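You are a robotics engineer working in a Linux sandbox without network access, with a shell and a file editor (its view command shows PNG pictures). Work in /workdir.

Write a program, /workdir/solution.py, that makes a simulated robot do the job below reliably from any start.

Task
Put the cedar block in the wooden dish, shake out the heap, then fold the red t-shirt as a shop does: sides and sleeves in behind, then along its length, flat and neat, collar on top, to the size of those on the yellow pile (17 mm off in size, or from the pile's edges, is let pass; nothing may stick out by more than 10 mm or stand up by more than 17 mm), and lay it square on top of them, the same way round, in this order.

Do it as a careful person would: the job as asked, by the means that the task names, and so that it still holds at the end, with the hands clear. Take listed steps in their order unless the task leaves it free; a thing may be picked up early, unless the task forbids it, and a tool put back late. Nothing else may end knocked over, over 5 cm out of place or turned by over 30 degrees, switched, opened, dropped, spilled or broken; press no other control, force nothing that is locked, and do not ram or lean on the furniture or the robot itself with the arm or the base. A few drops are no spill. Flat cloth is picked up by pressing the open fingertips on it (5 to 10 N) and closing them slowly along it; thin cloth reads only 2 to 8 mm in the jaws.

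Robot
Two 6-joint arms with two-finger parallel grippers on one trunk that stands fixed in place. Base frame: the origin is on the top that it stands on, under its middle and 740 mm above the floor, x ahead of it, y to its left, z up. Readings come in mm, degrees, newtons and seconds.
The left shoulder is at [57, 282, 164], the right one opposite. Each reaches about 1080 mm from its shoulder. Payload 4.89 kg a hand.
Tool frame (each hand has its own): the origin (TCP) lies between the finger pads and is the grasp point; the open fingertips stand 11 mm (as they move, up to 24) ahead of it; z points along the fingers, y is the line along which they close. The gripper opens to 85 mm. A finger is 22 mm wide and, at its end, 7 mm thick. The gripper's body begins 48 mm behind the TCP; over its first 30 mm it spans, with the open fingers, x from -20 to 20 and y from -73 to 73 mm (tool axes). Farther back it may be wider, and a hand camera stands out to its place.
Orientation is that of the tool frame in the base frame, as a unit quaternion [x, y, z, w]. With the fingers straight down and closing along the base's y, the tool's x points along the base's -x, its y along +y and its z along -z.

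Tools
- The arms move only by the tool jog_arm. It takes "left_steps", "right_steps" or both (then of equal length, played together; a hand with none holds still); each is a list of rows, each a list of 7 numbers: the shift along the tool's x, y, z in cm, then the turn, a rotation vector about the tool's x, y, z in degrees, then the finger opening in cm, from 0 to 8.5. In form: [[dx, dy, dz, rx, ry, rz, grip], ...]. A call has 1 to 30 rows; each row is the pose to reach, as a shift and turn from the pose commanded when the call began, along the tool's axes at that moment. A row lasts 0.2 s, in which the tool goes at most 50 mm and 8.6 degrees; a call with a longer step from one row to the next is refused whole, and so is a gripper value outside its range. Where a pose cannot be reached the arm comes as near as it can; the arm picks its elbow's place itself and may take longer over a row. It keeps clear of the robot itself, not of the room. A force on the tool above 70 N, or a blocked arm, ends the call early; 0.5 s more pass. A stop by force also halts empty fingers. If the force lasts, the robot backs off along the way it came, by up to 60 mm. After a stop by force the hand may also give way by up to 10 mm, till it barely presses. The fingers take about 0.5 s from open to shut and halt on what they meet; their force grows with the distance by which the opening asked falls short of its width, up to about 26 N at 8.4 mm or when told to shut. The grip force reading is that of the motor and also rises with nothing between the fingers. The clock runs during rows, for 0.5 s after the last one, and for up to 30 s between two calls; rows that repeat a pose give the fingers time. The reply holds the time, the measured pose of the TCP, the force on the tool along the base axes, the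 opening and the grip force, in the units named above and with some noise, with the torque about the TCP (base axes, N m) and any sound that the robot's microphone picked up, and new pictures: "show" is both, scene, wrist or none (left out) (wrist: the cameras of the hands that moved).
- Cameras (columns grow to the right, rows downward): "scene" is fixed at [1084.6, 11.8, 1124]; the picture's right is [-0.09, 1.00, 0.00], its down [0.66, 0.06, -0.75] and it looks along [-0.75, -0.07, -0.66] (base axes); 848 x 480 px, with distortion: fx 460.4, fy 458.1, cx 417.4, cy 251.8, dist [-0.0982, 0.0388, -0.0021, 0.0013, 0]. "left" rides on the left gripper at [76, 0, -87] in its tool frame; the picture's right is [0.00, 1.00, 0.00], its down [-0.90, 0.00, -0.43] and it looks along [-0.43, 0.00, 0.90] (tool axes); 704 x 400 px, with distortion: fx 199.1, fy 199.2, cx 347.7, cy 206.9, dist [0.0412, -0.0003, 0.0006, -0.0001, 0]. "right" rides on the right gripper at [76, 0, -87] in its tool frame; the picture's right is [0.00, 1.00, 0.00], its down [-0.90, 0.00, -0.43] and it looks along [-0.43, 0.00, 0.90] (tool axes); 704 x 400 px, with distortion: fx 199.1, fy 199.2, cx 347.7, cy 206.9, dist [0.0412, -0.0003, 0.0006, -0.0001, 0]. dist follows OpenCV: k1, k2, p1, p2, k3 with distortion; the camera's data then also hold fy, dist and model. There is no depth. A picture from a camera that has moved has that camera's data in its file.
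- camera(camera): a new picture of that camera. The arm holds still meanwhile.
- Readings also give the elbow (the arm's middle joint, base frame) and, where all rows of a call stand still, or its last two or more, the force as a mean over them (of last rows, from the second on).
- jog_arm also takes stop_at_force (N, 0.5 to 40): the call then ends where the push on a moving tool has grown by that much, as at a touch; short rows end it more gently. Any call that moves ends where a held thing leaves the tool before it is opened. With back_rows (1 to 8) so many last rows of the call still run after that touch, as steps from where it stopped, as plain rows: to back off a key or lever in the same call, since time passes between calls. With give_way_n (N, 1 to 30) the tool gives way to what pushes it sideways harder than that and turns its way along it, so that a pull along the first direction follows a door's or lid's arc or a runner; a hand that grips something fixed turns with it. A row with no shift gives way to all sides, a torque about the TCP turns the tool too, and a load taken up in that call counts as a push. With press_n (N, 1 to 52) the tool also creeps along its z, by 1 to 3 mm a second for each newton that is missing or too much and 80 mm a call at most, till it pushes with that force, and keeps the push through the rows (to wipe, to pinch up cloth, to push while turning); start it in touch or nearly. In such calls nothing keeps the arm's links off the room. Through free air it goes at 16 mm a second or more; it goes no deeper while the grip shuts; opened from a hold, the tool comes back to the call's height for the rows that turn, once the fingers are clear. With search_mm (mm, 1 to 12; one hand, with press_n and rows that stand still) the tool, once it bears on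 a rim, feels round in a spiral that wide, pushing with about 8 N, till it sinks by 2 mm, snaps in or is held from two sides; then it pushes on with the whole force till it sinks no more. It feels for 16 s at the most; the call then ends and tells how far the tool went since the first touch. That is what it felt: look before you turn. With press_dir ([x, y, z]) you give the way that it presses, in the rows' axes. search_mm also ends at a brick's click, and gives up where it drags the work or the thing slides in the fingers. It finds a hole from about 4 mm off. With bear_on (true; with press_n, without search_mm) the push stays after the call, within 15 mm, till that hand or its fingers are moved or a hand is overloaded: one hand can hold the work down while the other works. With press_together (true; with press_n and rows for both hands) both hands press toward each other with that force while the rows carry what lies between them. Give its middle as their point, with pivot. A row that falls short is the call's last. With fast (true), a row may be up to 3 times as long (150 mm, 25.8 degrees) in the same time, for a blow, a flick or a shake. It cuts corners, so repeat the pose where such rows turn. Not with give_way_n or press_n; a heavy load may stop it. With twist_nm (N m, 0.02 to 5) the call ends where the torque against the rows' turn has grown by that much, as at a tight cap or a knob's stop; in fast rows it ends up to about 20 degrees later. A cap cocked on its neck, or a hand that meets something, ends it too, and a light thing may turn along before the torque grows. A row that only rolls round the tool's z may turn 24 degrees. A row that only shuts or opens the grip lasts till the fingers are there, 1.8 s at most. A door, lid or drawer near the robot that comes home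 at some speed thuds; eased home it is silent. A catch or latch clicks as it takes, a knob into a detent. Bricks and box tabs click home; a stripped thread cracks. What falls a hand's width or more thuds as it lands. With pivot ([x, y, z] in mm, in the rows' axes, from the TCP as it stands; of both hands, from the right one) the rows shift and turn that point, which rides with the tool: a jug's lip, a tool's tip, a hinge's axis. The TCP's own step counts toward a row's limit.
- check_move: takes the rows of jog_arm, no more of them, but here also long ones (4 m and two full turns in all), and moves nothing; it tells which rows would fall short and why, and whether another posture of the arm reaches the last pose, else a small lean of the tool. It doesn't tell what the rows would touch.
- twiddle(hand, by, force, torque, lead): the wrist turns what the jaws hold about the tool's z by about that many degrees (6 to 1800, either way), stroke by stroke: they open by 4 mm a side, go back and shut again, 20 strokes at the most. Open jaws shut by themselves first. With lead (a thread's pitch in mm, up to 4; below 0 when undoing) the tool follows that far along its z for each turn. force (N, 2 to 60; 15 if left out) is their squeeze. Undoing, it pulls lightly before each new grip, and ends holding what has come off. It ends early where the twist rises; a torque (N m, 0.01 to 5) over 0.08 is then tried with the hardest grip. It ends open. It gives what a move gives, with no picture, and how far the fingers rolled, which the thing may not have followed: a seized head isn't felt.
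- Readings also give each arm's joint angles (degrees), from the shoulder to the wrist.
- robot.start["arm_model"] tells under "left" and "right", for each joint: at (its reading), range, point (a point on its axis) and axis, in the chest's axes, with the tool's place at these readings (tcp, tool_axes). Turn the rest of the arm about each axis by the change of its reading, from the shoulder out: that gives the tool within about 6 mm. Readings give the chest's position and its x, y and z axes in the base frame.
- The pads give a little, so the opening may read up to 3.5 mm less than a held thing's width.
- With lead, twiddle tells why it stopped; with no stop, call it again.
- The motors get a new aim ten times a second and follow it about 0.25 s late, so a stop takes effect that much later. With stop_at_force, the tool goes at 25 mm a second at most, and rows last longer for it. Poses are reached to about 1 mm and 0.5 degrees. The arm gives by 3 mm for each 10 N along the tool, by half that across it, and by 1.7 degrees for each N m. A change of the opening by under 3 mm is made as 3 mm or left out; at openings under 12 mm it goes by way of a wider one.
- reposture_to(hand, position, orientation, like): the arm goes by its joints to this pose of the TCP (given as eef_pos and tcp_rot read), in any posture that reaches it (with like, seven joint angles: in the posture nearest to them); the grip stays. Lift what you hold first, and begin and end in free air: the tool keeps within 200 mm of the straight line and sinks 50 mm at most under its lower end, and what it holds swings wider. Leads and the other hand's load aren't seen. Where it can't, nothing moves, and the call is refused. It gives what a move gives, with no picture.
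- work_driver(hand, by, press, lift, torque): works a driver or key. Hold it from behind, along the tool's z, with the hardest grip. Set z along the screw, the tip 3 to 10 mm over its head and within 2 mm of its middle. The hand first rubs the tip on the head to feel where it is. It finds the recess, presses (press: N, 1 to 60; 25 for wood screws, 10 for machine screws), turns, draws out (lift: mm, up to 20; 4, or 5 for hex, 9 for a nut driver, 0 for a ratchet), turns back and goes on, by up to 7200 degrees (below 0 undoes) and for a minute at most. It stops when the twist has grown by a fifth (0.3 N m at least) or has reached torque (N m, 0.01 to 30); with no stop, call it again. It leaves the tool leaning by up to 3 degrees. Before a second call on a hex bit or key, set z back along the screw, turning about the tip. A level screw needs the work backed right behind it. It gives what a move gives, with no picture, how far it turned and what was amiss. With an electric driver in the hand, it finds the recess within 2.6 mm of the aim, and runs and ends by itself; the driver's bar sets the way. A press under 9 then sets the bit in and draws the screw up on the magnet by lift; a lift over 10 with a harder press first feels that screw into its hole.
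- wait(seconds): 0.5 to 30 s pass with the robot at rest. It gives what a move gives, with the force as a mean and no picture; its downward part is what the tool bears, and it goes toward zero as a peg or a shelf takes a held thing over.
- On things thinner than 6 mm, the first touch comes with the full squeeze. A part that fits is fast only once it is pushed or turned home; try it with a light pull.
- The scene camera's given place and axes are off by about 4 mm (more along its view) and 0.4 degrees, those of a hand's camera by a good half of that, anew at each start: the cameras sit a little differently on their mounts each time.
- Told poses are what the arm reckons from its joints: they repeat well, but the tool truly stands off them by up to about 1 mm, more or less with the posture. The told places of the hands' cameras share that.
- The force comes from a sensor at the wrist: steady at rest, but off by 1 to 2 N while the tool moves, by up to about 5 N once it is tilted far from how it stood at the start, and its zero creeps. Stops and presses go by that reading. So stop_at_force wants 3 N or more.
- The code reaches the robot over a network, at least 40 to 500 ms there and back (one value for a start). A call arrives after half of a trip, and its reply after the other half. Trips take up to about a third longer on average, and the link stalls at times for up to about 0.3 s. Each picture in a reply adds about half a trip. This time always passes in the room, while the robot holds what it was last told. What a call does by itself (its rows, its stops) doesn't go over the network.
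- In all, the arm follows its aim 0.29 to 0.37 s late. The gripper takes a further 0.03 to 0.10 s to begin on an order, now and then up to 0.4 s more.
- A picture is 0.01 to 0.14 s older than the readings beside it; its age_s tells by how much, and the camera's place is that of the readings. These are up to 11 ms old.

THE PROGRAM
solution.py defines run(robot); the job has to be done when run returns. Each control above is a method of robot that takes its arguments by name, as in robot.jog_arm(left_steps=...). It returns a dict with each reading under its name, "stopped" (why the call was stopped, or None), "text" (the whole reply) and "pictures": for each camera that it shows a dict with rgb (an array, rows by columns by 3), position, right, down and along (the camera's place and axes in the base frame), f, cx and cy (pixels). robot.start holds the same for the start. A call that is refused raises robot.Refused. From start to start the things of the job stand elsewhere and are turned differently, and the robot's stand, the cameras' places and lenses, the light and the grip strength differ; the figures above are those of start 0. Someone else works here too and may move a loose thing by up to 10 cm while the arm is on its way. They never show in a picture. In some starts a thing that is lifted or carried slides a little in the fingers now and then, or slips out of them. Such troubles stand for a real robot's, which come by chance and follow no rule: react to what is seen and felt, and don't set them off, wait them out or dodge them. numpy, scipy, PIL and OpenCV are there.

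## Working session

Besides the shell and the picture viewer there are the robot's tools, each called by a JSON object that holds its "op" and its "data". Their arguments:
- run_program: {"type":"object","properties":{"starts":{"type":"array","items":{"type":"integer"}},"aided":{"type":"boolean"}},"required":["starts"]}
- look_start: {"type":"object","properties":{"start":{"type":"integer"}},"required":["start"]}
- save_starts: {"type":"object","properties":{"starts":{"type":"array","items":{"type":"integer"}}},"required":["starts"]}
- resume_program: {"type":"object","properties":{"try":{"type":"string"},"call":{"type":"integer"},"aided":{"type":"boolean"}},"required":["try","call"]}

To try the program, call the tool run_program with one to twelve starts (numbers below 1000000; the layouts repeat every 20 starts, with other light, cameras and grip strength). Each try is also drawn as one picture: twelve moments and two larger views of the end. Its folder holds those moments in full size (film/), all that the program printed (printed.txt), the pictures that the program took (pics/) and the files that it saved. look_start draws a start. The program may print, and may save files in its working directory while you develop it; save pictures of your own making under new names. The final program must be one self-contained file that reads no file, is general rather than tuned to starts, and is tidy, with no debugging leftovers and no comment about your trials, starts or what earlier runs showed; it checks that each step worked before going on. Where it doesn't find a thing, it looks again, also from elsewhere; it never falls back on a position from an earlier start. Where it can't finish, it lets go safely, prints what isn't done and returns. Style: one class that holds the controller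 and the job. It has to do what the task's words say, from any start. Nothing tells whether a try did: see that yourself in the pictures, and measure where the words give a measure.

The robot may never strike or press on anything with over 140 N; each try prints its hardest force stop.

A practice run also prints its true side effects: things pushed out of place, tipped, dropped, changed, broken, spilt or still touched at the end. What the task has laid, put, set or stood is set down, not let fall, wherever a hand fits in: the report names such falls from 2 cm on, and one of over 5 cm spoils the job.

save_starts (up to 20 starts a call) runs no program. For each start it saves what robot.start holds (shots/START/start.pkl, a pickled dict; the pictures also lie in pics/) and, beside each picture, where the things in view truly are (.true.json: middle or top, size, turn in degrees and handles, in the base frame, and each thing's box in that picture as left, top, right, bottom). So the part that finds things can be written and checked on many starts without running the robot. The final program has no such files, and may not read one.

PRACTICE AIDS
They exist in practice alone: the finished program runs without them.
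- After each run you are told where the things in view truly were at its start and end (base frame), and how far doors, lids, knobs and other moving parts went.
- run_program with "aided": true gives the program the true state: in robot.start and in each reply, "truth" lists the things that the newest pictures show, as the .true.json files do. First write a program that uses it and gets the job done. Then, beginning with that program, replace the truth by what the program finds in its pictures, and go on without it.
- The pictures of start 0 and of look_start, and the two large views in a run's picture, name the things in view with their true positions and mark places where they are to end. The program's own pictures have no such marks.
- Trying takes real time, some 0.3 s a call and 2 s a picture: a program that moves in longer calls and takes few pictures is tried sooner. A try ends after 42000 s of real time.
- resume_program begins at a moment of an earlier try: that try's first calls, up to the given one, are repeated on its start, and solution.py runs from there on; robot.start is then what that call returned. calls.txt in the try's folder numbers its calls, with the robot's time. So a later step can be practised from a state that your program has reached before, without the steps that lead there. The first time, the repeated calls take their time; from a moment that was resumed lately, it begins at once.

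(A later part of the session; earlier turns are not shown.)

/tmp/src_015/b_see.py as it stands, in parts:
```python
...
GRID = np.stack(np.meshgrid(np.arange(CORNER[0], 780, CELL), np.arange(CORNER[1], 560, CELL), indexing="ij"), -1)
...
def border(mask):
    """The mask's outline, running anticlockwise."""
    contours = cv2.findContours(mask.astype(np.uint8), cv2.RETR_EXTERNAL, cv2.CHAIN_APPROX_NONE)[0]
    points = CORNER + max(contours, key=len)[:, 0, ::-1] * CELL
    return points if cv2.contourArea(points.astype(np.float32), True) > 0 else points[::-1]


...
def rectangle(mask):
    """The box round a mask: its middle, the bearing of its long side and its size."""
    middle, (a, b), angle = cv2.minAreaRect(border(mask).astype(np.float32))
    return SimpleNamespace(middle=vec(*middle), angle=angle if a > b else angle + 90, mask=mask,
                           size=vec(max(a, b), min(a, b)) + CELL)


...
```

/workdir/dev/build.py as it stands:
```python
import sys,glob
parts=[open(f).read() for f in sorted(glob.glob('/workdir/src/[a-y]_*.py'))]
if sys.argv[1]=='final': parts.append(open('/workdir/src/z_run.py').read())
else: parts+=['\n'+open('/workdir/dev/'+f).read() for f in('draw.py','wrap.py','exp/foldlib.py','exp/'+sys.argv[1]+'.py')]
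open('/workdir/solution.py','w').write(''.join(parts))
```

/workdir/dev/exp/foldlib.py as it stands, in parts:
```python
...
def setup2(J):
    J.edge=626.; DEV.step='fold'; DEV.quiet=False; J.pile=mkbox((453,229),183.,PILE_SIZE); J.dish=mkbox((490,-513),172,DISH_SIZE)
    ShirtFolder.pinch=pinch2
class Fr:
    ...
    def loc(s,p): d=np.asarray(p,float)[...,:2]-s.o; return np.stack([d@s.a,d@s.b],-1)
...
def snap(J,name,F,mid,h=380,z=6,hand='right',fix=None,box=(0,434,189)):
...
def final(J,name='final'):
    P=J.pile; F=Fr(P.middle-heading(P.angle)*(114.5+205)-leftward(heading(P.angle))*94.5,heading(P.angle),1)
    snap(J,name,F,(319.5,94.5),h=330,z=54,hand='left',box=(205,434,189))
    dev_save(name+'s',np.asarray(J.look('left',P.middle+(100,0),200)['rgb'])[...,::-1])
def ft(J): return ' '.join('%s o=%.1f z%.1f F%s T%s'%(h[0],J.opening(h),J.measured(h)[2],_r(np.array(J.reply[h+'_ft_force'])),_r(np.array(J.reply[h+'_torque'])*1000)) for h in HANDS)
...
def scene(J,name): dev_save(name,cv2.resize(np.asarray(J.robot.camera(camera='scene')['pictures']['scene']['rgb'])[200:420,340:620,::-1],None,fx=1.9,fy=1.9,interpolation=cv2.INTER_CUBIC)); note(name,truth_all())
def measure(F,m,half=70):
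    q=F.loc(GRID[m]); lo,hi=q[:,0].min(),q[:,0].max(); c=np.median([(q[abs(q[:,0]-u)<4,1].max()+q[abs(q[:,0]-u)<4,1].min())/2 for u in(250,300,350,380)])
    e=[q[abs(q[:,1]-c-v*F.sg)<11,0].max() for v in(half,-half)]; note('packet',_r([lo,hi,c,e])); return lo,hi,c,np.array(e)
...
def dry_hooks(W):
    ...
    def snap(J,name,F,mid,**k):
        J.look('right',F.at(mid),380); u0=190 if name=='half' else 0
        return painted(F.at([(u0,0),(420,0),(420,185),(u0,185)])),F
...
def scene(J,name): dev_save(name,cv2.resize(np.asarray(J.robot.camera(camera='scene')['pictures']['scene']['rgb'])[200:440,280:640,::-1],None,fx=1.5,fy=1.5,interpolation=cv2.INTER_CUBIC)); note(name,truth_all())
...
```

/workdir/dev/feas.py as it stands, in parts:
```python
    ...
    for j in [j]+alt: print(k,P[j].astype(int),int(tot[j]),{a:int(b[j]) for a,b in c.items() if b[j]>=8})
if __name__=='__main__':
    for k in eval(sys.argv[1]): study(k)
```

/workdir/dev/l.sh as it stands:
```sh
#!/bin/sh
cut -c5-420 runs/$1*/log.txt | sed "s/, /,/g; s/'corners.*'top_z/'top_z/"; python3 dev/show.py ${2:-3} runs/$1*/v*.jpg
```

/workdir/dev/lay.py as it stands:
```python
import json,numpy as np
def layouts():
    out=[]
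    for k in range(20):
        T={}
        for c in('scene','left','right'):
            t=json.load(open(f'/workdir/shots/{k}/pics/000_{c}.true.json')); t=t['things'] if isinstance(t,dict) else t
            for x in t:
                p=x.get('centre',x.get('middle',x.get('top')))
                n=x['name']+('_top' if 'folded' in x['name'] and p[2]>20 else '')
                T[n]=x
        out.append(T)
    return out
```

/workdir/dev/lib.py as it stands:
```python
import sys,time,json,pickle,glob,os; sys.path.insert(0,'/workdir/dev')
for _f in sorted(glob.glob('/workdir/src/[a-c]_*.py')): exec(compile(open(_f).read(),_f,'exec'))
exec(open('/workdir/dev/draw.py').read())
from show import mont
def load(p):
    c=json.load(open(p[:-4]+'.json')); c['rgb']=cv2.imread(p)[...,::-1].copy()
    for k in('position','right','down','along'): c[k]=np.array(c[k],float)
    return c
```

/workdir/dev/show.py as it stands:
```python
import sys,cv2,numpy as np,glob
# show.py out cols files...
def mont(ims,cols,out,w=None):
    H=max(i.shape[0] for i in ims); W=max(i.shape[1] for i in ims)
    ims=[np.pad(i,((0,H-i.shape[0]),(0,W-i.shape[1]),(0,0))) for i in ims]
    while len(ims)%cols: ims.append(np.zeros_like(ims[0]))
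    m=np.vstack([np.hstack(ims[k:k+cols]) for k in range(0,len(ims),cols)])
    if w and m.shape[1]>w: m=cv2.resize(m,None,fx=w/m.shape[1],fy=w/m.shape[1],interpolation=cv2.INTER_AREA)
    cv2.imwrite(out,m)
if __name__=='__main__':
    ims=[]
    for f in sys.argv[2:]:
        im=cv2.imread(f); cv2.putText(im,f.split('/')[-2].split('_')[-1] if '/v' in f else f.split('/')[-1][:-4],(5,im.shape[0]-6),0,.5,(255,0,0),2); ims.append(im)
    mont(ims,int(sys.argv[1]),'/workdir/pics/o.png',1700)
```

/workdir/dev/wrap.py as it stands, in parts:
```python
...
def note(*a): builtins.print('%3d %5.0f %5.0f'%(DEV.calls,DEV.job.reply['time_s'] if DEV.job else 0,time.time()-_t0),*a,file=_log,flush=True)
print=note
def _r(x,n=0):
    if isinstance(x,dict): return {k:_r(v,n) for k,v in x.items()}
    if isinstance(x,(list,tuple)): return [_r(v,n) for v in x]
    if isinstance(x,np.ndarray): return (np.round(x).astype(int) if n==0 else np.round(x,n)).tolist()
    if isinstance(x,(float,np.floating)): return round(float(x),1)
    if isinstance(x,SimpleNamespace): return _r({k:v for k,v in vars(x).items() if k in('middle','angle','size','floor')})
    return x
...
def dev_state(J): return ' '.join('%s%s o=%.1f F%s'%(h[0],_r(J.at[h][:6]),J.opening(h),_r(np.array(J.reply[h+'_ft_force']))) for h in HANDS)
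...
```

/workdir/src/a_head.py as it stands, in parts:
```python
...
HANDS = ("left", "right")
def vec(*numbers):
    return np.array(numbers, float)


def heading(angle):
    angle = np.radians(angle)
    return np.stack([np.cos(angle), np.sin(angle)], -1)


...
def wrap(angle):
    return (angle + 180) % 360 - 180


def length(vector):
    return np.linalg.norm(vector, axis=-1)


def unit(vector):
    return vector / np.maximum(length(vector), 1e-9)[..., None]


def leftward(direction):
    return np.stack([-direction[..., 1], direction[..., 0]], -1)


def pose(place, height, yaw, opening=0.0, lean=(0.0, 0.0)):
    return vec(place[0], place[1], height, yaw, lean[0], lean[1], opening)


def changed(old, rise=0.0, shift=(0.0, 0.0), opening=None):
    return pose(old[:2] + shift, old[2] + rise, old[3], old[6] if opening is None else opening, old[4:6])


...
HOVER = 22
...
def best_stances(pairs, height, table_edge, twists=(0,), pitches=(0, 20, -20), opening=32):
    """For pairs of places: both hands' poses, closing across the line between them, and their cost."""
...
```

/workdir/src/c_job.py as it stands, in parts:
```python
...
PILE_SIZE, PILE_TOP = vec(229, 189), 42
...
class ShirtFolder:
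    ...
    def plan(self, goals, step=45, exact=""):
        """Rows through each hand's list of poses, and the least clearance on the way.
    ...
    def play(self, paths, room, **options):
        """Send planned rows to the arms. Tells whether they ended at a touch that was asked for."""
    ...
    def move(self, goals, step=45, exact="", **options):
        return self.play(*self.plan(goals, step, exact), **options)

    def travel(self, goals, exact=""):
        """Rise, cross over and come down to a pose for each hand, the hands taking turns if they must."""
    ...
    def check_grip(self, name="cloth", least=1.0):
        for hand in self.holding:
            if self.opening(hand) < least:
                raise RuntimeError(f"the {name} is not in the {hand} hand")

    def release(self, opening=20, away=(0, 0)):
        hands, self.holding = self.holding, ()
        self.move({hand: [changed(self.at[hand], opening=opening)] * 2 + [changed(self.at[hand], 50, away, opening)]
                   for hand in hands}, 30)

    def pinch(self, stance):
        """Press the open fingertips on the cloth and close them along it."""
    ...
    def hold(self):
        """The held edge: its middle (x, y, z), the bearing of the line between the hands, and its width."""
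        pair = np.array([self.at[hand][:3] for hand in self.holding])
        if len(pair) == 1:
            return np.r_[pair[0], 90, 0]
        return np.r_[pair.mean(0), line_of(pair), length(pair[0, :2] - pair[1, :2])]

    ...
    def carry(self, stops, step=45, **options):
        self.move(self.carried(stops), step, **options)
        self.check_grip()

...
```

View /workdir/pics/o.png

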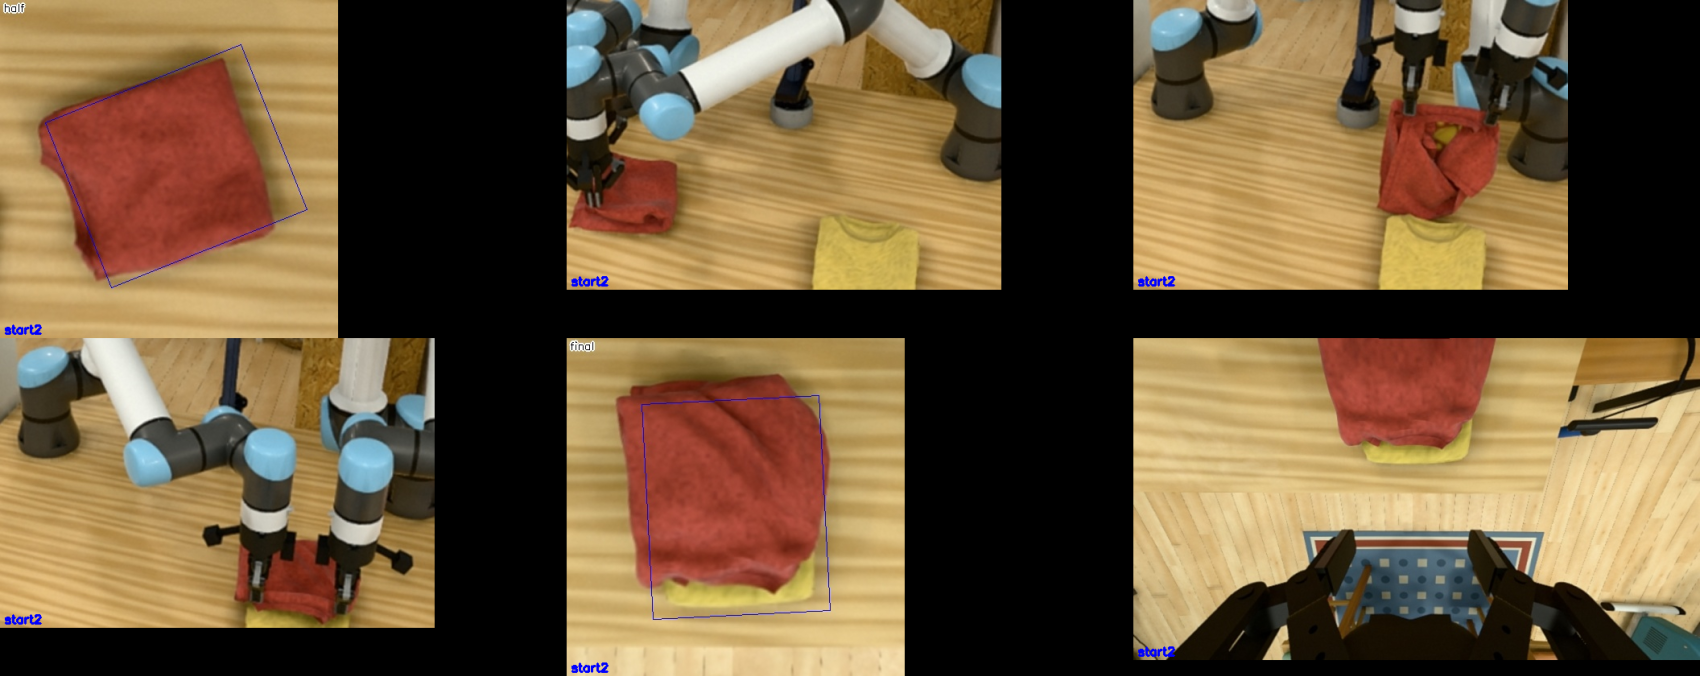

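```bash
cd /workdir && cat >> dev/exp/foldlib.py <<'E'
def scoop(J,st,ways,h=5,o=32,probe=False,z0=0):
    def at(k,gap,rise,op=None):
        t=np.arcsin(h/(max(gap,16)+7)); p=changed(st[k],rise+z0-.5+(gap/2+7)*np.sin(t),ways[k]*(o-gap)/2,gap if op is None else op); p[4:6]-=ways[k]*np.degrees(t); return p
    J.travel({k:at(k,o,HOVER+8) for k in st},'end')
    rows=[[(o,18),(o,12),(o,8),(o,8)],[(o,4),(o,2),(o,2)],[(o,0),(o,0)],[(o-6,0),(o-12,0),(o-12,0)],[(13,0),(13,0)],[(10,1,0),(10,1,0)]]
    for r in rows if probe else [sum(rows,[])]:
        J.play(J.plan({k:[at(k,*q) for q in r] for k in st},exact='all')[0],0); note(r[-1],ft(J))
    J.holding=tuple(st); J.check_grip()
def transfer_s(J,F,m,back=58,bite=24,o=32,s=1,land=9,drag=25,**k):
    lo,hi,c,e=measure(F,m); q=F.loc(GRID[m]); u=hi-back; v=q[abs(q[:,0]-u)<11,1]; v0,v1=v.min(),v.max()
    pair=F.at([(u,v1-bite+o/2),(u,v0+bite-o/2)][::F.sg*s]); inward=unit(pair[1]-pair[0]); ways={'left':inward,'right':-inward}
    st,cost=best_stances(pair[None],.5,J.edge,(90,-90),(0,12,-12),o); st=dict(zip(HANDS,st[0])); note('stance',_r(st),cost,u,v0,v1)
    scoop(J,st,ways,o=o,**k); q=J.hold(); J.carry([q+np.r_[-F.a*12,60,0,4]],25); scene(J,'lift'); note(ft(J))
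    d=-heading(J.pile.angle)*s; end=u-(lo+hi)/2; L=u-lo
    s=J.hold(); out=np.r_[-F.a,0,0,0]; Z=vec(0,0,1,0,0); P=J.pile; line=P.angle-90
    stop=lambda k,z:np.r_[P.middle+d*k,PILE_TOP+z,line,s[4]]; k0=end-L-drag
    J.carry([s+out*50+Z*80,s+out*120+Z*(L+PILE_TOP-20),stop(k0,L+45)]+[stop(k0,L+45)]*3,30)
    note('over pile',dev_state(J)); scene(J,'hang')
    J.carry([stop(k0,L+15)]+[stop(k0+(L+drag)*f,land+(L+15-land)*g) for f,g in((.15,.94),(.35,.8),(.55,.62),(.75,.39),(.9,.17),(1,0),(1,0))],18)
    scene(J,'laid'); hands,J.holding=J.holding,(); note('release',dev_state(J)); w={'left':heading(line),'right':-heading(line)}
    J.move({h:[changed(J.at[h],0,w[h]*k,op) for k,op in((4,14),(9,24),(14,34),(14,34))]+[changed(J.at[h],50,w[h]*18,34)] for h in hands},30)
E
cat > dev/exp/t1.py <<'E'
def experiment(J):
    setup2(J); F=Fr(vec(189,8),heading(-68.3),1); m,F=snap(J,'half',F,(320,95),h=300,z=12,box=(200,424,189))
    transfer_s(J,F,m,probe=True); final(J)
E
python3 dev/build.py t1 && python3 dev/dry.py "[2]" 0 2>&1 | tail -3; cut -c13-250 /tmp/dry2/log.txt | tail -25
```

```text
2 ok 28 0
    [] [] []
  0 packet [189.0, 420.9, 92.7, [420.9, 420.4]]
  0 stance {'left': [488, -263, 0, -68, 0, 0, 32], 'right': [330, -326, 0, 112, 0, 0, 32]} [6.] 362.9036220306476 -0.6602784299771902 185.7913531109941
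  0 (32, 8) l o=32.0 z10.9 F[0, 0, 0] T[0, 0, 0] r o=32.0 z10.9 F[0, 0, 0] T[0, 0, 0]
  0 (32, 2) l o=32.0 z4.9 F[0, 0, 0] T[0, 0, 0] r o=32.0 z4.9 F[0, 0, 0] T[0, 0, 0]
  0 (32, 0) l o=32.0 z2.9 F[0, 0, 0] T[0, 0, 0] r o=32.0 z2.9 F[0, 0, 0] T[0, 0, 0]
  0 (20, 0) l o=20.0 z3.1 F[0, 0, 0] T[0, 0, 0] r o=20.0 z3.1 F[0, 0, 0] T[0, 0, 0]
  0 (13, 0) l o=13.0 z2.9 F[0, 0, 0] T[0, 0, 0] r o=13.0 z2.9 F[0, 0, 0] T[0, 0, 0]
  0 (10, 1, 0) l o=3.0 z3.6 F[0, 0, 0] T[0, 0, 0] r o=3.0 z3.6 F[0, 0, 0] T[0, 0, 0]
  0 l o=3.0 z63.6 F[0, 0, 0] T[0, 0, 0] r o=3.0 z63.6 F[0, 0, 0] T[0, 0, 0]
  0 over pile l[308, 298, 261, 3, 8, 8] o=3.0 F[0, 0, 0] r[316, 146, 261, 183, 0, 0] o=3.0 F[0, 0, 0]
  0 release l[507, 308, 51, 3, 0, 0] o=3.0 F[0, 0, 0] r[515, 156, 51, 183, 0, 0] o=3.0 F[0, 0, 0]
```

{"op": "resume_program", "data": {"try": "023_start2", "call": 93, "aided": true}}

```text
start 2: the program ran to its end; ended at 316 s after 6 calls; force stops 0; side effects: child tee is still touched; picture: runs/025_start2/film.png
truly, at the start (base frame, mm): cedar block middle [471.0, 230.0, 51.0], turned 107.0 degrees; wooden dish top [490.0, -513.0, 5.0], turned 82.0 degrees; red t-shirt middle [179.0, 98.0, 31.0], its own corners (two of the hem, then the upper outer ends) [[247.0, 100.0, 2.0], [188.0, 96.0, 2.0], [145.0, 196.0, 1.0], [234.0, 23.0, 1.0]], the middle of its top edge [79.0, 107.0, 2.0], 20% lying open; folded child t-shirt middle [453.0, 229.0, 31.0], turned 93.0 degrees; folded child t-shirt middle [455.0, 232.0, 10.0], turned 91.0 degrees
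truly, at the end (base frame, mm): cedar block middle [491.0, -512.0, 14.0], turned 172.0 degrees; wooden dish top [490.0, -513.0, 5.0], turned 82.0 degrees; red t-shirt middle [391.0, -260.0, 13.0], its own corners (two of the hem, then the upper outer ends) [[395.0, -348.0, 7.0], [474.0, -337.0, 14.0], [381.0, -229.0, 5.0], [375.0, -302.0, 16.0]], the middle of its top edge [426.0, -361.0, 8.0], 28% lying open; wooden dish middle [490.0, -513.0, 12.0], turned 82.0 degrees
FAIL RuntimeError('an arm fell short of its pose') 316 53
```

```bash
cd /workdir && dev/l.sh 025 3
```

```text
  307     3 half F [189,8] -68.3 1 u 223..443 220:9/32 260:3/197 300:2/191 340:-2/190 375:-5/186 395:-6/181 {'top_z': 45.0,'own_corners': [[395,-348,7],[473,-338,15],[381,-228,5],[375,-302,16]],'neck': [425,-362,4]}
  307     3 packet [223.2,443.4,95.4,[437.6,442.6]]
  307     3 stance {'left': [496,-284,0,-68,0,0,32],'right': [333,-349,0,112,0,0,32]} [6.68542802] 385.3743681680464 -6.1778857189877385 185.43113771041925
  312    22   TEXT right hand out of reach,approached as far as the arm can: row 2 (row 2: the arm would meet the robot's body; short by 3.0 mm and 0.0 degrees)
  314    22 (32,8) l o=31.9 z14.9 F[0,0,0] T[20,-10,20] r o=31.9 z18.4 F[1,0,-1] T[-50,80,-20]
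  314    37   TEXT right hand out of reach,approached as far as the arm can: row 1 (row 1: the arm would meet the robot's body; short by 11.0 mm and 0.0 degrees)
  315    37 (32,2) l o=31.9 z7.7 F[-1,0,2] T[0,-90,20] r o=31.9 z18.5 F[1,0,-1] T[-60,90,-10]
  315    53   TEXT right hand out of reach,approached as far as the arm can: row 1 (row 1: the arm would meet the robot's body; short by 15.0 mm and 0.0 degrees)
  316    53 Traceback (most recent call last):
le "solution.py",line 998,in run
try: experiment(J); builtins.print('ok',round(J.reply['time_s']),round(time.time()-_t0))
     ~~~~~~~~~~^^^
le "solution.py",line 1190,in experiment
transfer_s(J,F,m,probe=True); final(J)
~~~~~~~~~~^^^^^^^^^^^^^^^^^^
le "solution.py",line 1178,in transfer_s
scoop(J,st,ways,o=o,**k); q=J.hold(); J.carry([q+np.r_[-F.a*12,60,0,4]],25); scene(J,'lift'); note(ft(J))
~~~~~^^^^^^^^^^^^^^^^^^^
le "solution.py",line 1172,in scoop
J.play(J.plan({k:[at(k,*q) for q in r] for k in st},exact='all')[0],0); note(r[-1],ft(J))
~~~~~~^^^^^^^^^^^^^^^^^^^^^^^^^^^^^^^^^^^^^^^^^^^^^^^^^^^^^^^^^^^^^^^^
le "solution.py",line 977,in g
r=f(J,*a,**k)
le "solution.py",line 557,in play
raise RuntimeError(self.reply["stopped"] or "an arm fell short of its pose")
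imeError: an arm fell short of its pose
```

View /workdir/pics/o.png

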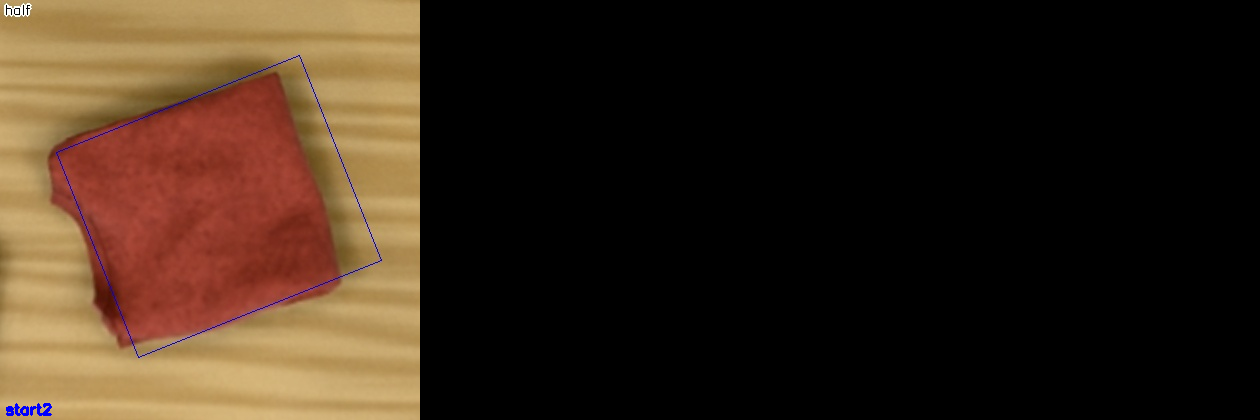

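```bash
cd /workdir && cat >> dev/exp/foldlib.py <<'E'
def packet_frame(m,a):
    "frame with u=200 at the fold end, v=0 at the side, sg=1"
    b=rectangle(m); ang=b.angle+90*np.round(wrap(a-b.angle)/90); pts=border(m)
    for _ in range(3):
        q=(pts-b.middle)@np.stack([heading(ang),heading(ang+90)],1); ks=[]
        for s in(1,-1):
            k=(abs(q[:,0]+10)<75)&(q[:,1]*s>60); ks.append(np.polyfit(q[k,0],q[k,1],1)[0])
        ang+=np.degrees(np.mean(ks))
    k=(abs(q[:,1])<65)&(q[:,0]<0); u0=np.median(q[k,0]); k=(abs(q[:,0])<70)&(q[:,1]<-60); v0=np.median(q[k,1])
    return Fr(b.middle+heading(ang)*(u0-200)+heading(ang+90)*v0,heading(ang),1)
E
cat > dev/exp/t1.py <<'E'
def experiment(J):
    setup2(J); F=Fr(vec(189,8),heading(-68.3),1); p=F.at((223+10,97))
    J.pinch({'right':pose(p,.5,21.7,28)},F.a); a=J.at['right']; path=[]; T=a[:2]+F.a*190
    for psi in (112,112,112,104,96,88,80,72,72):
        T=T+heading(psi)*19; path.append(pose(T+190*heading(psi),14,psi-90))
    J.move({'right':path},25); J.release(28)
    F=Fr(T-heading(72)*-420+heading(162)*95,heading(252),1); m,_=snap(J,'moved',F,(320,95),h=300,z=12,box=(200,424,189)) 
    F=packet_frame(m,252); m,F=snap(J,'half',F,(320,95),h=300,z=12,box=(200,424,189))
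    transfer_s(J,F,m,probe=True,s=-1); final(J)
E
python3 - <<'E'
import re
s=open('/workdir/dev/exp/foldlib.py').read()
s=s.replace("pair=F.at([(u,v1-bite+o/2),(u,v0+bite-o/2)][::F.sg*s])","pair=F.at([(u,v1-bite+o/2),(u,v0+bite-o/2)][::F.sg*s])")
s=s.replace("u0=190 if name=='half' else 0","u0=190 if name in('half','moved') else 0")
open('/workdir/dev/exp/foldlib.py','w').write(s)
E
python3 dev/build.py t1 && python3 dev/dry.py "[2]" 0 2>&1 | tail -3; cut -c13-250 /tmp/dry2/log.txt | tail -25
```

```text
2 ok 35 0
    [] [] []
  0 pinched l[520, 570, 280, 0, 0, 0] o=85.0 F[0, 0, 0] r[370, -184, 0, 22, 0, 0] o=3.0 F[0, 0, 0]
  0 release l[520, 570, 280, 0, 0, 0] o=85.0 F[0, 0, 0] r[486, -16, 14, -18, 0, 0] o=3.0 F[0, 0, 0]
  0 packet [189.1, 420.9, 92.5, [420.5, 420.9]]
  0 stance {'left': [365, -106, 0, 72, 0, 0, 32], 'right': [527, -158, 2, 72, -4, -11, 32]} [9.6] 362.93969855349644 -0.6767804013951265 185.44438630617688
  0 (32, 8) l o=32.0 z10.9 F[0, 0, 0] T[0, 0, 0] r o=32.0 z12.8 F[0, 0, 0] T[0, 0, 0]
  0 (32, 2) l o=32.0 z4.9 F[0, 0, 0] T[0, 0, 0] r o=32.0 z6.8 F[0, 0, 0] T[0, 0, 0]
  0 (32, 0) l o=32.0 z2.9 F[0, 0, 0] T[0, 0, 0] r o=32.0 z4.8 F[0, 0, 0] T[0, 0, 0]
  0 (20, 0) l o=20.0 z3.1 F[0, 0, 0] T[0, 0, 0] r o=20.0 z5.0 F[0, 0, 0] T[0, 0, 0]
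  0 (13, 0) l o=13.0 z2.9 F[0, 0, 0] T[0, 0, 0] r o=13.0 z4.8 F[0, 0, 0] T[0, 0, 0]
  0 (10, 1, 0) l o=3.0 z3.6 F[0, 0, 0] T[0, 0, 0] r o=3.0 z5.5 F[0, 0, 0] T[0, 0, 0]
  0 l o=3.0 z64.5 F[0, 0, 0] T[0, 0, 0] r o=3.0 z64.5 F[0, 0, 0] T[0, 0, 0]
  0 over pile l[590, 312, 261, 3, 0, 0] o=3.0 F[0, 0, 0] r[598, 160, 261, 3, 0, 0] o=3.0 F[0, 0, 0]
  0 release l[391, 302, 51, 3, 0, 0] o=3.0 F[0, 0, 0] r[399, 150, 51, 3, 0, 0] o=3.0 F[0, 0, 0]
```

{"op": "resume_program", "data": {"try": "023_start2", "call": 93, "aided": true}}

```text
start 2: the program ran to its end; ended at 358 s after 26 calls; force stops 0; side effects: none; picture: runs/026_start2/film.png
truly, at the start (base frame, mm): cedar block middle [471.0, 230.0, 51.0], turned 107.0 degrees; wooden dish top [490.0, -513.0, 5.0], turned 82.0 degrees; red t-shirt middle [179.0, 98.0, 31.0], its own corners (two of the hem, then the upper outer ends) [[247.0, 100.0, 2.0], [188.0, 96.0, 2.0], [145.0, 196.0, 1.0], [234.0, 23.0, 1.0]], the middle of its top edge [79.0, 107.0, 2.0], 20% lying open; folded child t-shirt middle [453.0, 229.0, 31.0], turned 93.0 degrees; folded child t-shirt middle [455.0, 232.0, 10.0], turned 91.0 degrees
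truly, at the end (base frame, mm): cedar block middle [491.0, -512.0, 14.0], turned 172.0 degrees; wooden dish top [490.0, -513.0, 5.0], turned 82.0 degrees; red t-shirt middle [482.0, 252.0, 53.0], its own corners (two of the hem, then the upper outer ends) [[396.0, 299.0, 43.0], [484.0, 312.0, 43.0], [527.0, 119.0, 1.0], [451.0, 270.0, 46.0]], the middle of its top edge [355.0, 225.0, 43.0], 34% lying open; folded child t-shirt middle [452.0, 229.0, 31.0], turned 93.0 degrees; folded child t-shirt middle [455.0, 232.0, 10.0], turned 91.0 degrees; wooden dish middle [490.0, -513.0, 12.0], turned 82.0 degrees
ok 358 634
```

```bash
cd /workdir && dev/l.sh 026 4
```

```text
  311    46 pinched l[520,570,280,0,0,0] o=85.1 F[0,1,0] r[370,-184,0,22,0,0] o=4.4 F[0,3,11]
  315    98 release l[520,570,280,0,0,0] o=85.1 F[0,1,0] r[486,-16,14,-18,0,0] o=4.0 F[1,0,0]
  320   121 moved F [467,233] -108.0 1 u 209..431 220:9/121 260:3/189 300:-2/183 340:-9/182 375:-15/176 395:-16/170 {'top_z': 41.0,'own_corners': [[387,-164,8],[454,-208,16],[460,-64,5],[406,-116,16]],'neck': [406,-192,6]}
  322   123 half F [501,210] -116.1 1 u 197..413 220:0/184 260:0/185 300:0/188 340:-1/187 375:-1/183 395:0/183 {'top_z': 41.0,'own_corners': [[387,-164,8],[454,-208,16],[460,-64,5],[406,-116,16]],'neck': [406,-192,6]}
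  322   123 packet [197.1,413.6,92.0,[401.1,409.9]]
  322   123 stance {'left': [350,-112,0,64,0,0,32],'right': [505,-187,2,64,-5,-11,32]} [9.6] 355.5995887378932 -1.6899064673014281 186.2043810302519
  329   146 (32,8) l o=31.9 z10.8 F[0,0,0] T[-40,60,0] r o=31.9 z13.0 F[2,0,0] T[10,230,60]
  330   170 (32,2) l o=31.9 z6.0 F[0,1,4] T[-70,-60,10] r o=32.5 z7.9 F[1,0,3] T[30,210,0]
  332   191 (32,0) l o=31.9 z4.8 F[1,3,7] T[-120,-20,30] r o=32.9 z7.0 F[0,0,8] T[20,340,20]
  333   219 (20,0) l o=19.6 z4.6 F[-1,2,11] T[-60,60,-10] r o=20.7 z6.5 F[3,-1,12] T[70,350,40]
  334   242 (13,0) l o=11.2 z5.2 F[-3,1,13] T[-40,10,0] r o=10.8 z6.9 F[5,-1,15] T[30,340,40]
  336   268 (10,1,0) l o=6.8 z5.2 F[-4,2,17] T[-190,20,-20] r o=4.0 z6.9 F[2,-1,20] T[110,320,-30]
  338   314 lift {'top_z': 84.0,'own_corners': [[379,-154,22],[451,-207,16],[458,-66,5],[406,-109,27]],'neck': [410,-179,40]}
  338   314 l o=5.1 z56.0 F[2,0,-2] T[-90,180,-60] r o=2.9 z56.6 F[1,0,0] T[20,160,-30]
  344   443 over pile l[582,313,245,3,0,0] o=5.1 F[0,0,-1] r[590,159,245,3,0,0] o=2.9 F[1,0,-1]
  344   453 hang {'top_z': 269.0,'own_corners': [[547,311,190],[493,314,44],[616,116,110],[594,285,203]],'neck': [542,235,230]}
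  349   574 laid {'top_z': 91.0,'own_corners': [[397,297,42],[484,312,42],[527,119,1],[450,270,46]],'neck': [359,226,46]}
  349   574 release l[399,303,51,3,0,0] o=5.1 F[2,-1,4] r[407,150,51,3,0,0] o=2.9 F[1,1,0]
  355   632 final F [767,340] -177.0 1 u 178..432 180:82/136 220:0/166 260:-21/202 300:-13/200 340:-9/196 375:-9/192 395:-4/183 {'top_z': 91.0,'own_corners': [[396,299,43],[484,312,43],[527,119,1],[451,270,46]],'neck': [355,225,43]}
```

View /workdir/pics/o.png

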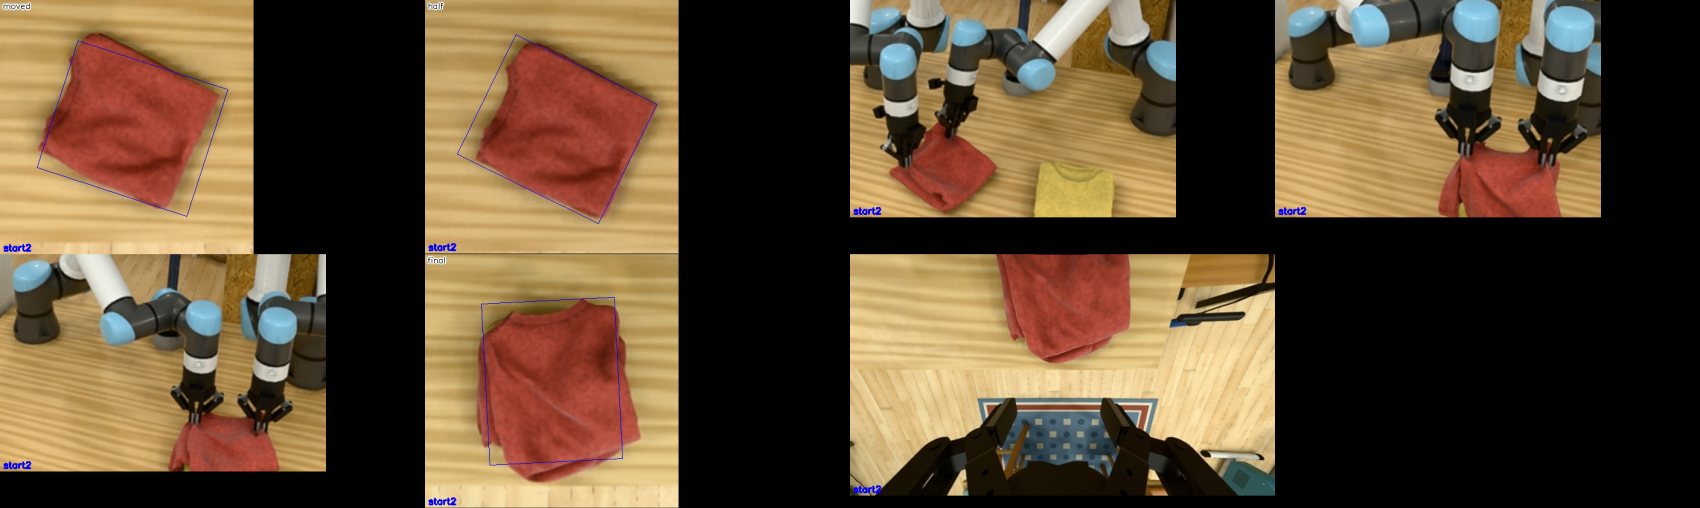

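```bash
cd /workdir && cat > /tmp/q.py <<'E'
exec(open('/workdir/dev/feas.py').read().split("if __name__")[0])
ims=[]
for k in range(20):
    p,d,e=scene(k); near=p.middle+heading(p.angle)*114
    print(k,'edge',e,'pile',p.middle.astype(int),int(p.angle),'near',near.astype(int),'dish',d.middle.astype(int),'heap',np.array(L[k]['red t-shirt']['centre'][:2]).astype(int))
    im=np.full(GRID.shape[:2]+(3,),235,np.uint8); im[GRID[...,0]>e]=150; im[p.mask]=(0,200,230); im[d.mask]=(30,60,120)
    for foot,r in(((-7,0),45),((60,420),75),((60,-420),75)): im[length(GRID-foot)<r]=60
    im[length(GRID-near)<12]=(0,0,255)
    im=np.ascontiguousarray(im[40:440:2,60::2]); cv2.putText(im,str(k),(5,20),0,.6,(0,0,0),2); ims.append(im)
mont(ims,5,'/workdir/pics/o.png',1700)
E
python3 /tmp/q.py
```

```text
0 edge 624 pile [471 262] 170 near [358 281] dish [ 442 -495] heap [159 197]
1 edge 624 pile [417 155] 185 near [303 145] dish [ 473 -518] heap [134 201]
2 edge 624 pile [453 229] 183 near [339 223] dish [ 490 -513] heap [179  98]
3 edge 624 pile [464 272] 190 near [351 252] dish [ 519 -486] heap [130 210]
4 edge 624 pile [421 212] 179 near [307 213] dish [ 491 -527] heap [109 134]
5 edge 624 pile [475 232] 183 near [361 226] dish [ 550 -510] heap [165 203]
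6 edge 470 pile [296 211] 213 near [200 148] dish [ 325 -501] heap [-25 161]
7 edge 624 pile [474 178] 179 near [360 179] dish [ 492 -519] heap [185  87]
8 edge 624 pile [450 224] 150 near [351 281] dish [ 479 -528] heap [102 175]
9 edge 624 pile [441 285] 201 near [334 244] dish [ 445 -482] heap [153 196]
10 edge 470 pile [302 320] 201 near [195 279] dish [ 280 -494] heap [  6 150]
11 edge 624 pile [449 255] 183 near [335 249] dish [ 449 -543] heap [129 144]
12 edge 624 pile [446 238] 186 near [332 226] dish [ 424 -504] heap [155 211]
13 edge 624 pile [445 151] 163 near [335 184] dish [ 455 -487] heap [178 212]
14 edge 524 pile [312 278] 171 near [199 295] dish [ 363 -505] heap [  6 198]
15 edge 520 pile [331 200] 188 near [218 184] dish [ 403 -534] heap [  7 197]
16 edge 624 pile [418 292] 179 near [304 293] dish [ 460 -565] heap [154 205]
17 edge 624 pile [410 300] 163 near [300 333] dish [ 440 -479] heap [162 105]
18 edge 624 pile [434 303] 208 near [333 249] dish [ 458 -494] heap [167 200]
19 edge 570 pile [396 114] 187 near [282 100] dish [ 433 -483] heap [ 50 160]
```

View /workdir/pics/o.png

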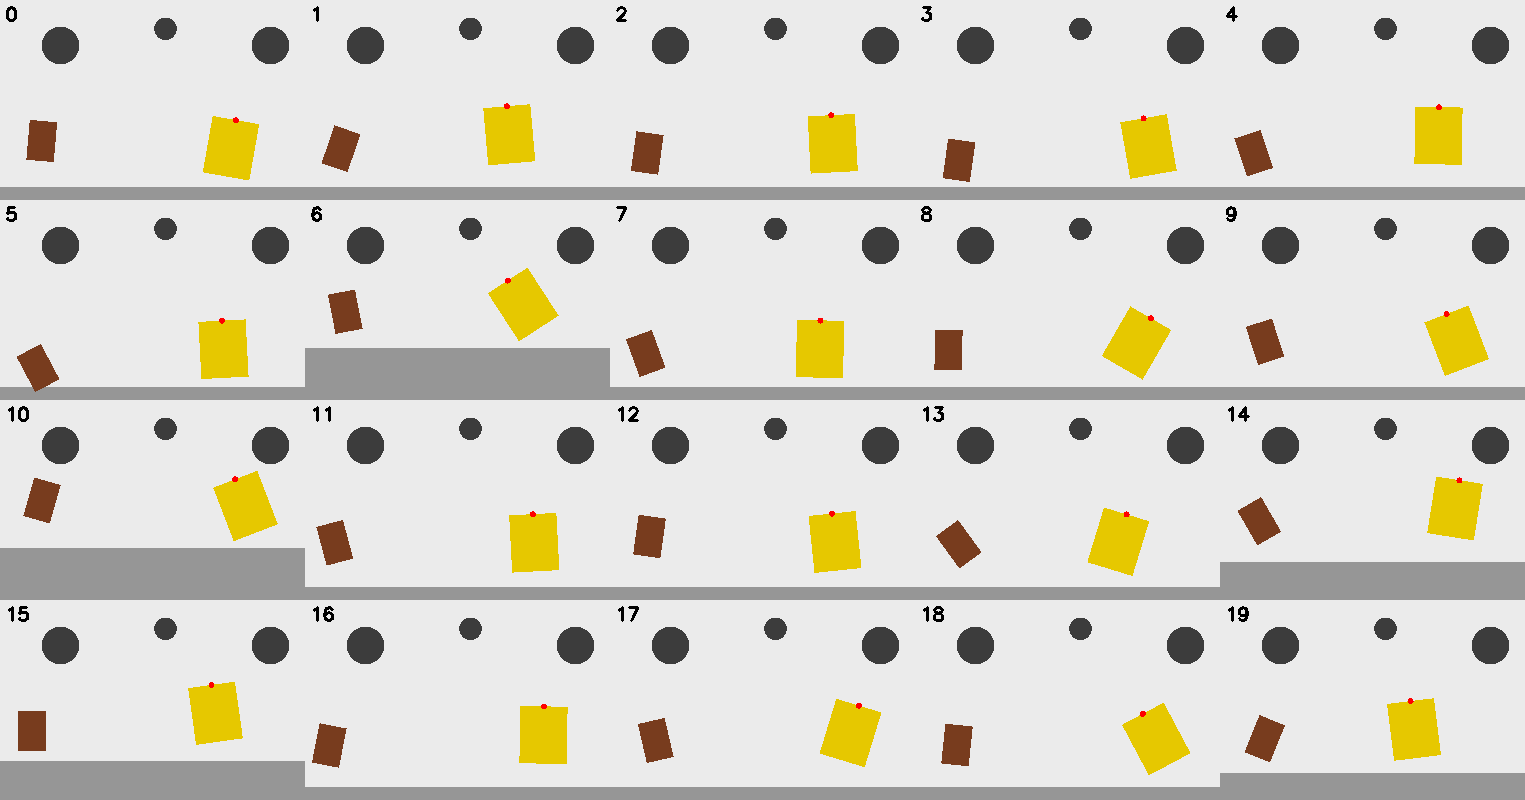

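```bash
cd /workdir && sed -n '94,106p' runs/026_start2/calls.txt | tr '\n' ';'; cat >> dev/exp/foldlib.py <<'E'
def transfer_t(J,F,m,stops,half=68,bite=26,o=30,land=11):
    lo,hi,c,e=measure(F,m,half); lo=200; pair=F.at([(lo+bite-o/2,c-half*F.sg),(lo+bite-o/2,c+half*F.sg)])
    st,cost=best_stances(pair[None],1,J.edge,(0,),(0,12,-12,24,-24),o); st=dict(zip(HANDS,st[0])); note('stance',_r(st),cost)
    J.pinch(st,F.a); s=J.hold(); P=J.pile; d=-heading(P.angle); line=P.angle-90; end=(hi-lo)/2-bite
    for k,part in enumerate(stops):
        J.carry([np.r_[P.middle+d*(end+a)+leftward(d)*b,z,line+t,s[4]] for a,b,z,t in part],20); scene(J,'drag%d'%k)
    J.carry([np.r_[P.middle+d*end,PILE_TOP+land,line,s[4]]],15)
    hands,J.holding=J.holding,(); note('release',dev_state(J))
    J.move({h:[changed(J.at[h],0,d*k,op) for k,op in((4,14),(9,24),(14,34),(14,34))]+[changed(J.at[h],50,d*18,34)] for h in hands},30)
E
cat > dev/exp/t1.py <<'E'
def experiment(J):
    setup2(J); F=Fr(vec(501,210),heading(-116.1),1); m,F=snap(J,'half',F,(320,95),h=300,z=12,box=(200,424,189))
    transfer_t(J,F,m,[[(-120,-215,25,66),(-160,-150,70,72),(-160,-70,85,62)],[(-130,0,85,42)],[(-85,25,85,22)],[(-45,18,75,8),(-15,6,62,0)]]); final(J)
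E
python3 dev/build.py t1 && python3 dev/dry.py "[2]" 0 2>&1 | tail -3; cut -c13-250 /tmp/dry2/log.txt | tail -25
```

```text
94 308.6 s jog_arm;95 311.3 s jog_arm;96 315.1 s jog_arm;97 316.8 s jog_arm;98 319.9 s jog_arm;99 320.2 s camera;100 322.4 s jog_arm;101 322.7 s camera;102 327.0 s jog_arm;103 328.7 s jog_arm;104 330.2 s jog_arm;105 331.5 s jog_arm;106 333.0 s jog_arm;2 ok 23 0
    [] [] []
  0 packet [188.3, 421.3, 92.4, [420.4, 421.1]]
  0 stance {'left': [430, 10, 1, -26, 0, 0, 30], 'right': [552, -50, 3, 154, 11, -5, 30]} [3.6]
  0 pinched l[424, -2, 1, -26, 0, 0] o=3.0 F[0, 0, 0] r[546, -62, 3, 154, 11, -5] o=3.0 F[0, 0, 0]
  0 release l[534, 301, 53, -87, 0, 0] o=3.0 F[0, 0, 0] r[541, 166, 53, 93, 0, 0] o=3.0 F[0, 0, 0]
```

{"op": "resume_program", "data": {"try": "026_start2", "call": 101, "aided": true}}

```text
start 2: the program ran to its end; ended at 358 s after 19 calls; force stops 0; side effects: none; picture: runs/027_start2/film.png
truly, at the start (base frame, mm): cedar block middle [471.0, 230.0, 51.0], turned 107.0 degrees; wooden dish top [490.0, -513.0, 5.0], turned 82.0 degrees; red t-shirt middle [179.0, 98.0, 31.0], its own corners (two of the hem, then the upper outer ends) [[247.0, 100.0, 2.0], [188.0, 96.0, 2.0], [145.0, 196.0, 1.0], [234.0, 23.0, 1.0]], the middle of its top edge [79.0, 107.0, 2.0], 20% lying open; folded child t-shirt middle [453.0, 229.0, 31.0], turned 93.0 degrees; folded child t-shirt middle [455.0, 232.0, 10.0], turned 91.0 degrees
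truly, at the end (base frame, mm): cedar block middle [491.0, -512.0, 14.0], turned 172.0 degrees; wooden dish top [490.0, -513.0, 5.0], turned 82.0 degrees; red t-shirt middle [449.0, 238.0, 53.0], its own corners (two of the hem, then the upper outer ends) [[355.0, 258.0, 48.0], [346.0, 174.0, 52.0], [472.0, 238.0, 46.0], [411.0, 269.0, 57.0]], the middle of its top edge [348.0, 229.0, 49.0], 28% lying open; folded child t-shirt middle [454.0, 230.0, 31.0], turned 92.0 degrees; folded child t-shirt middle [456.0, 233.0, 10.0], turned 91.0 degrees; wooden dish middle [490.0, -513.0, 12.0], turned 82.0 degrees
ok 358 441
```

```bash
cd /workdir && ls runs | tail -2 && dev/l.sh 027 4
```

```text
026_start2
027_start2
  324    81 half F [501,210] -116.1 1 u 196..413 220:0/184 260:0/184 300:0/188 340:-1/186 375:-1/183 395:0/182 {'top_z': 41.0,'own_corners': [[387,-164,8],[454,-208,16],[460,-64,5],[406,-116,16]],'neck': [406,-192,6]}
  324    81 packet [196.8,413.2,92.1,[401.5,410.4]]
  324    81 stance {'left': [430,10,1,-26,0,0,30],'right': [552,-50,3,154,11,-5,30]} [3.6]
  334   138 pinched l[424,-2,1,-26,0,0] o=6.5 F[1,4,12] r[546,-62,3,154,11,-5] o=3.2 F[2,2,12]
  338   204 drag0 {'top_z': 98.0,'own_corners': [[303,35,8],[372,-4,14],[362,129,28],[315,87,16]],'neck': [322,10,6]}
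  341   245 drag1 {'top_z': 99.0,'own_corners': [[283,144,7],[328,76,9],[371,200,53],[310,183,26]],'neck': [289,111,3]}
  344   302 drag2 {'top_z': 100.0,'own_corners': [[308,211,12],[328,136,12],[408,240,48],[333,242,53]],'neck': [309,184,11]}
  348   371 drag3 {'top_z': 76.0,'own_corners': [[343,255,48],[336,170,48],[461,239,46],[398,268,57]],'neck': [334,227,47]}
  349   402 release l[530,301,53,-87,0,0] o=4.4 F[-1,1,1] r[537,165,53,93,0,0] o=2.9 F[-1,1,2]
  355   439 final F [767,340] -177.0 1 u 225..441 260:-1/182 300:-3/184 340:-7/188 375:-9/188 395:-12/185 {'top_z': 74.0,'own_corners': [[355,258,48],[346,174,52],[472,238,46],[411,269,57]],'neck': [348,229,49]}
```

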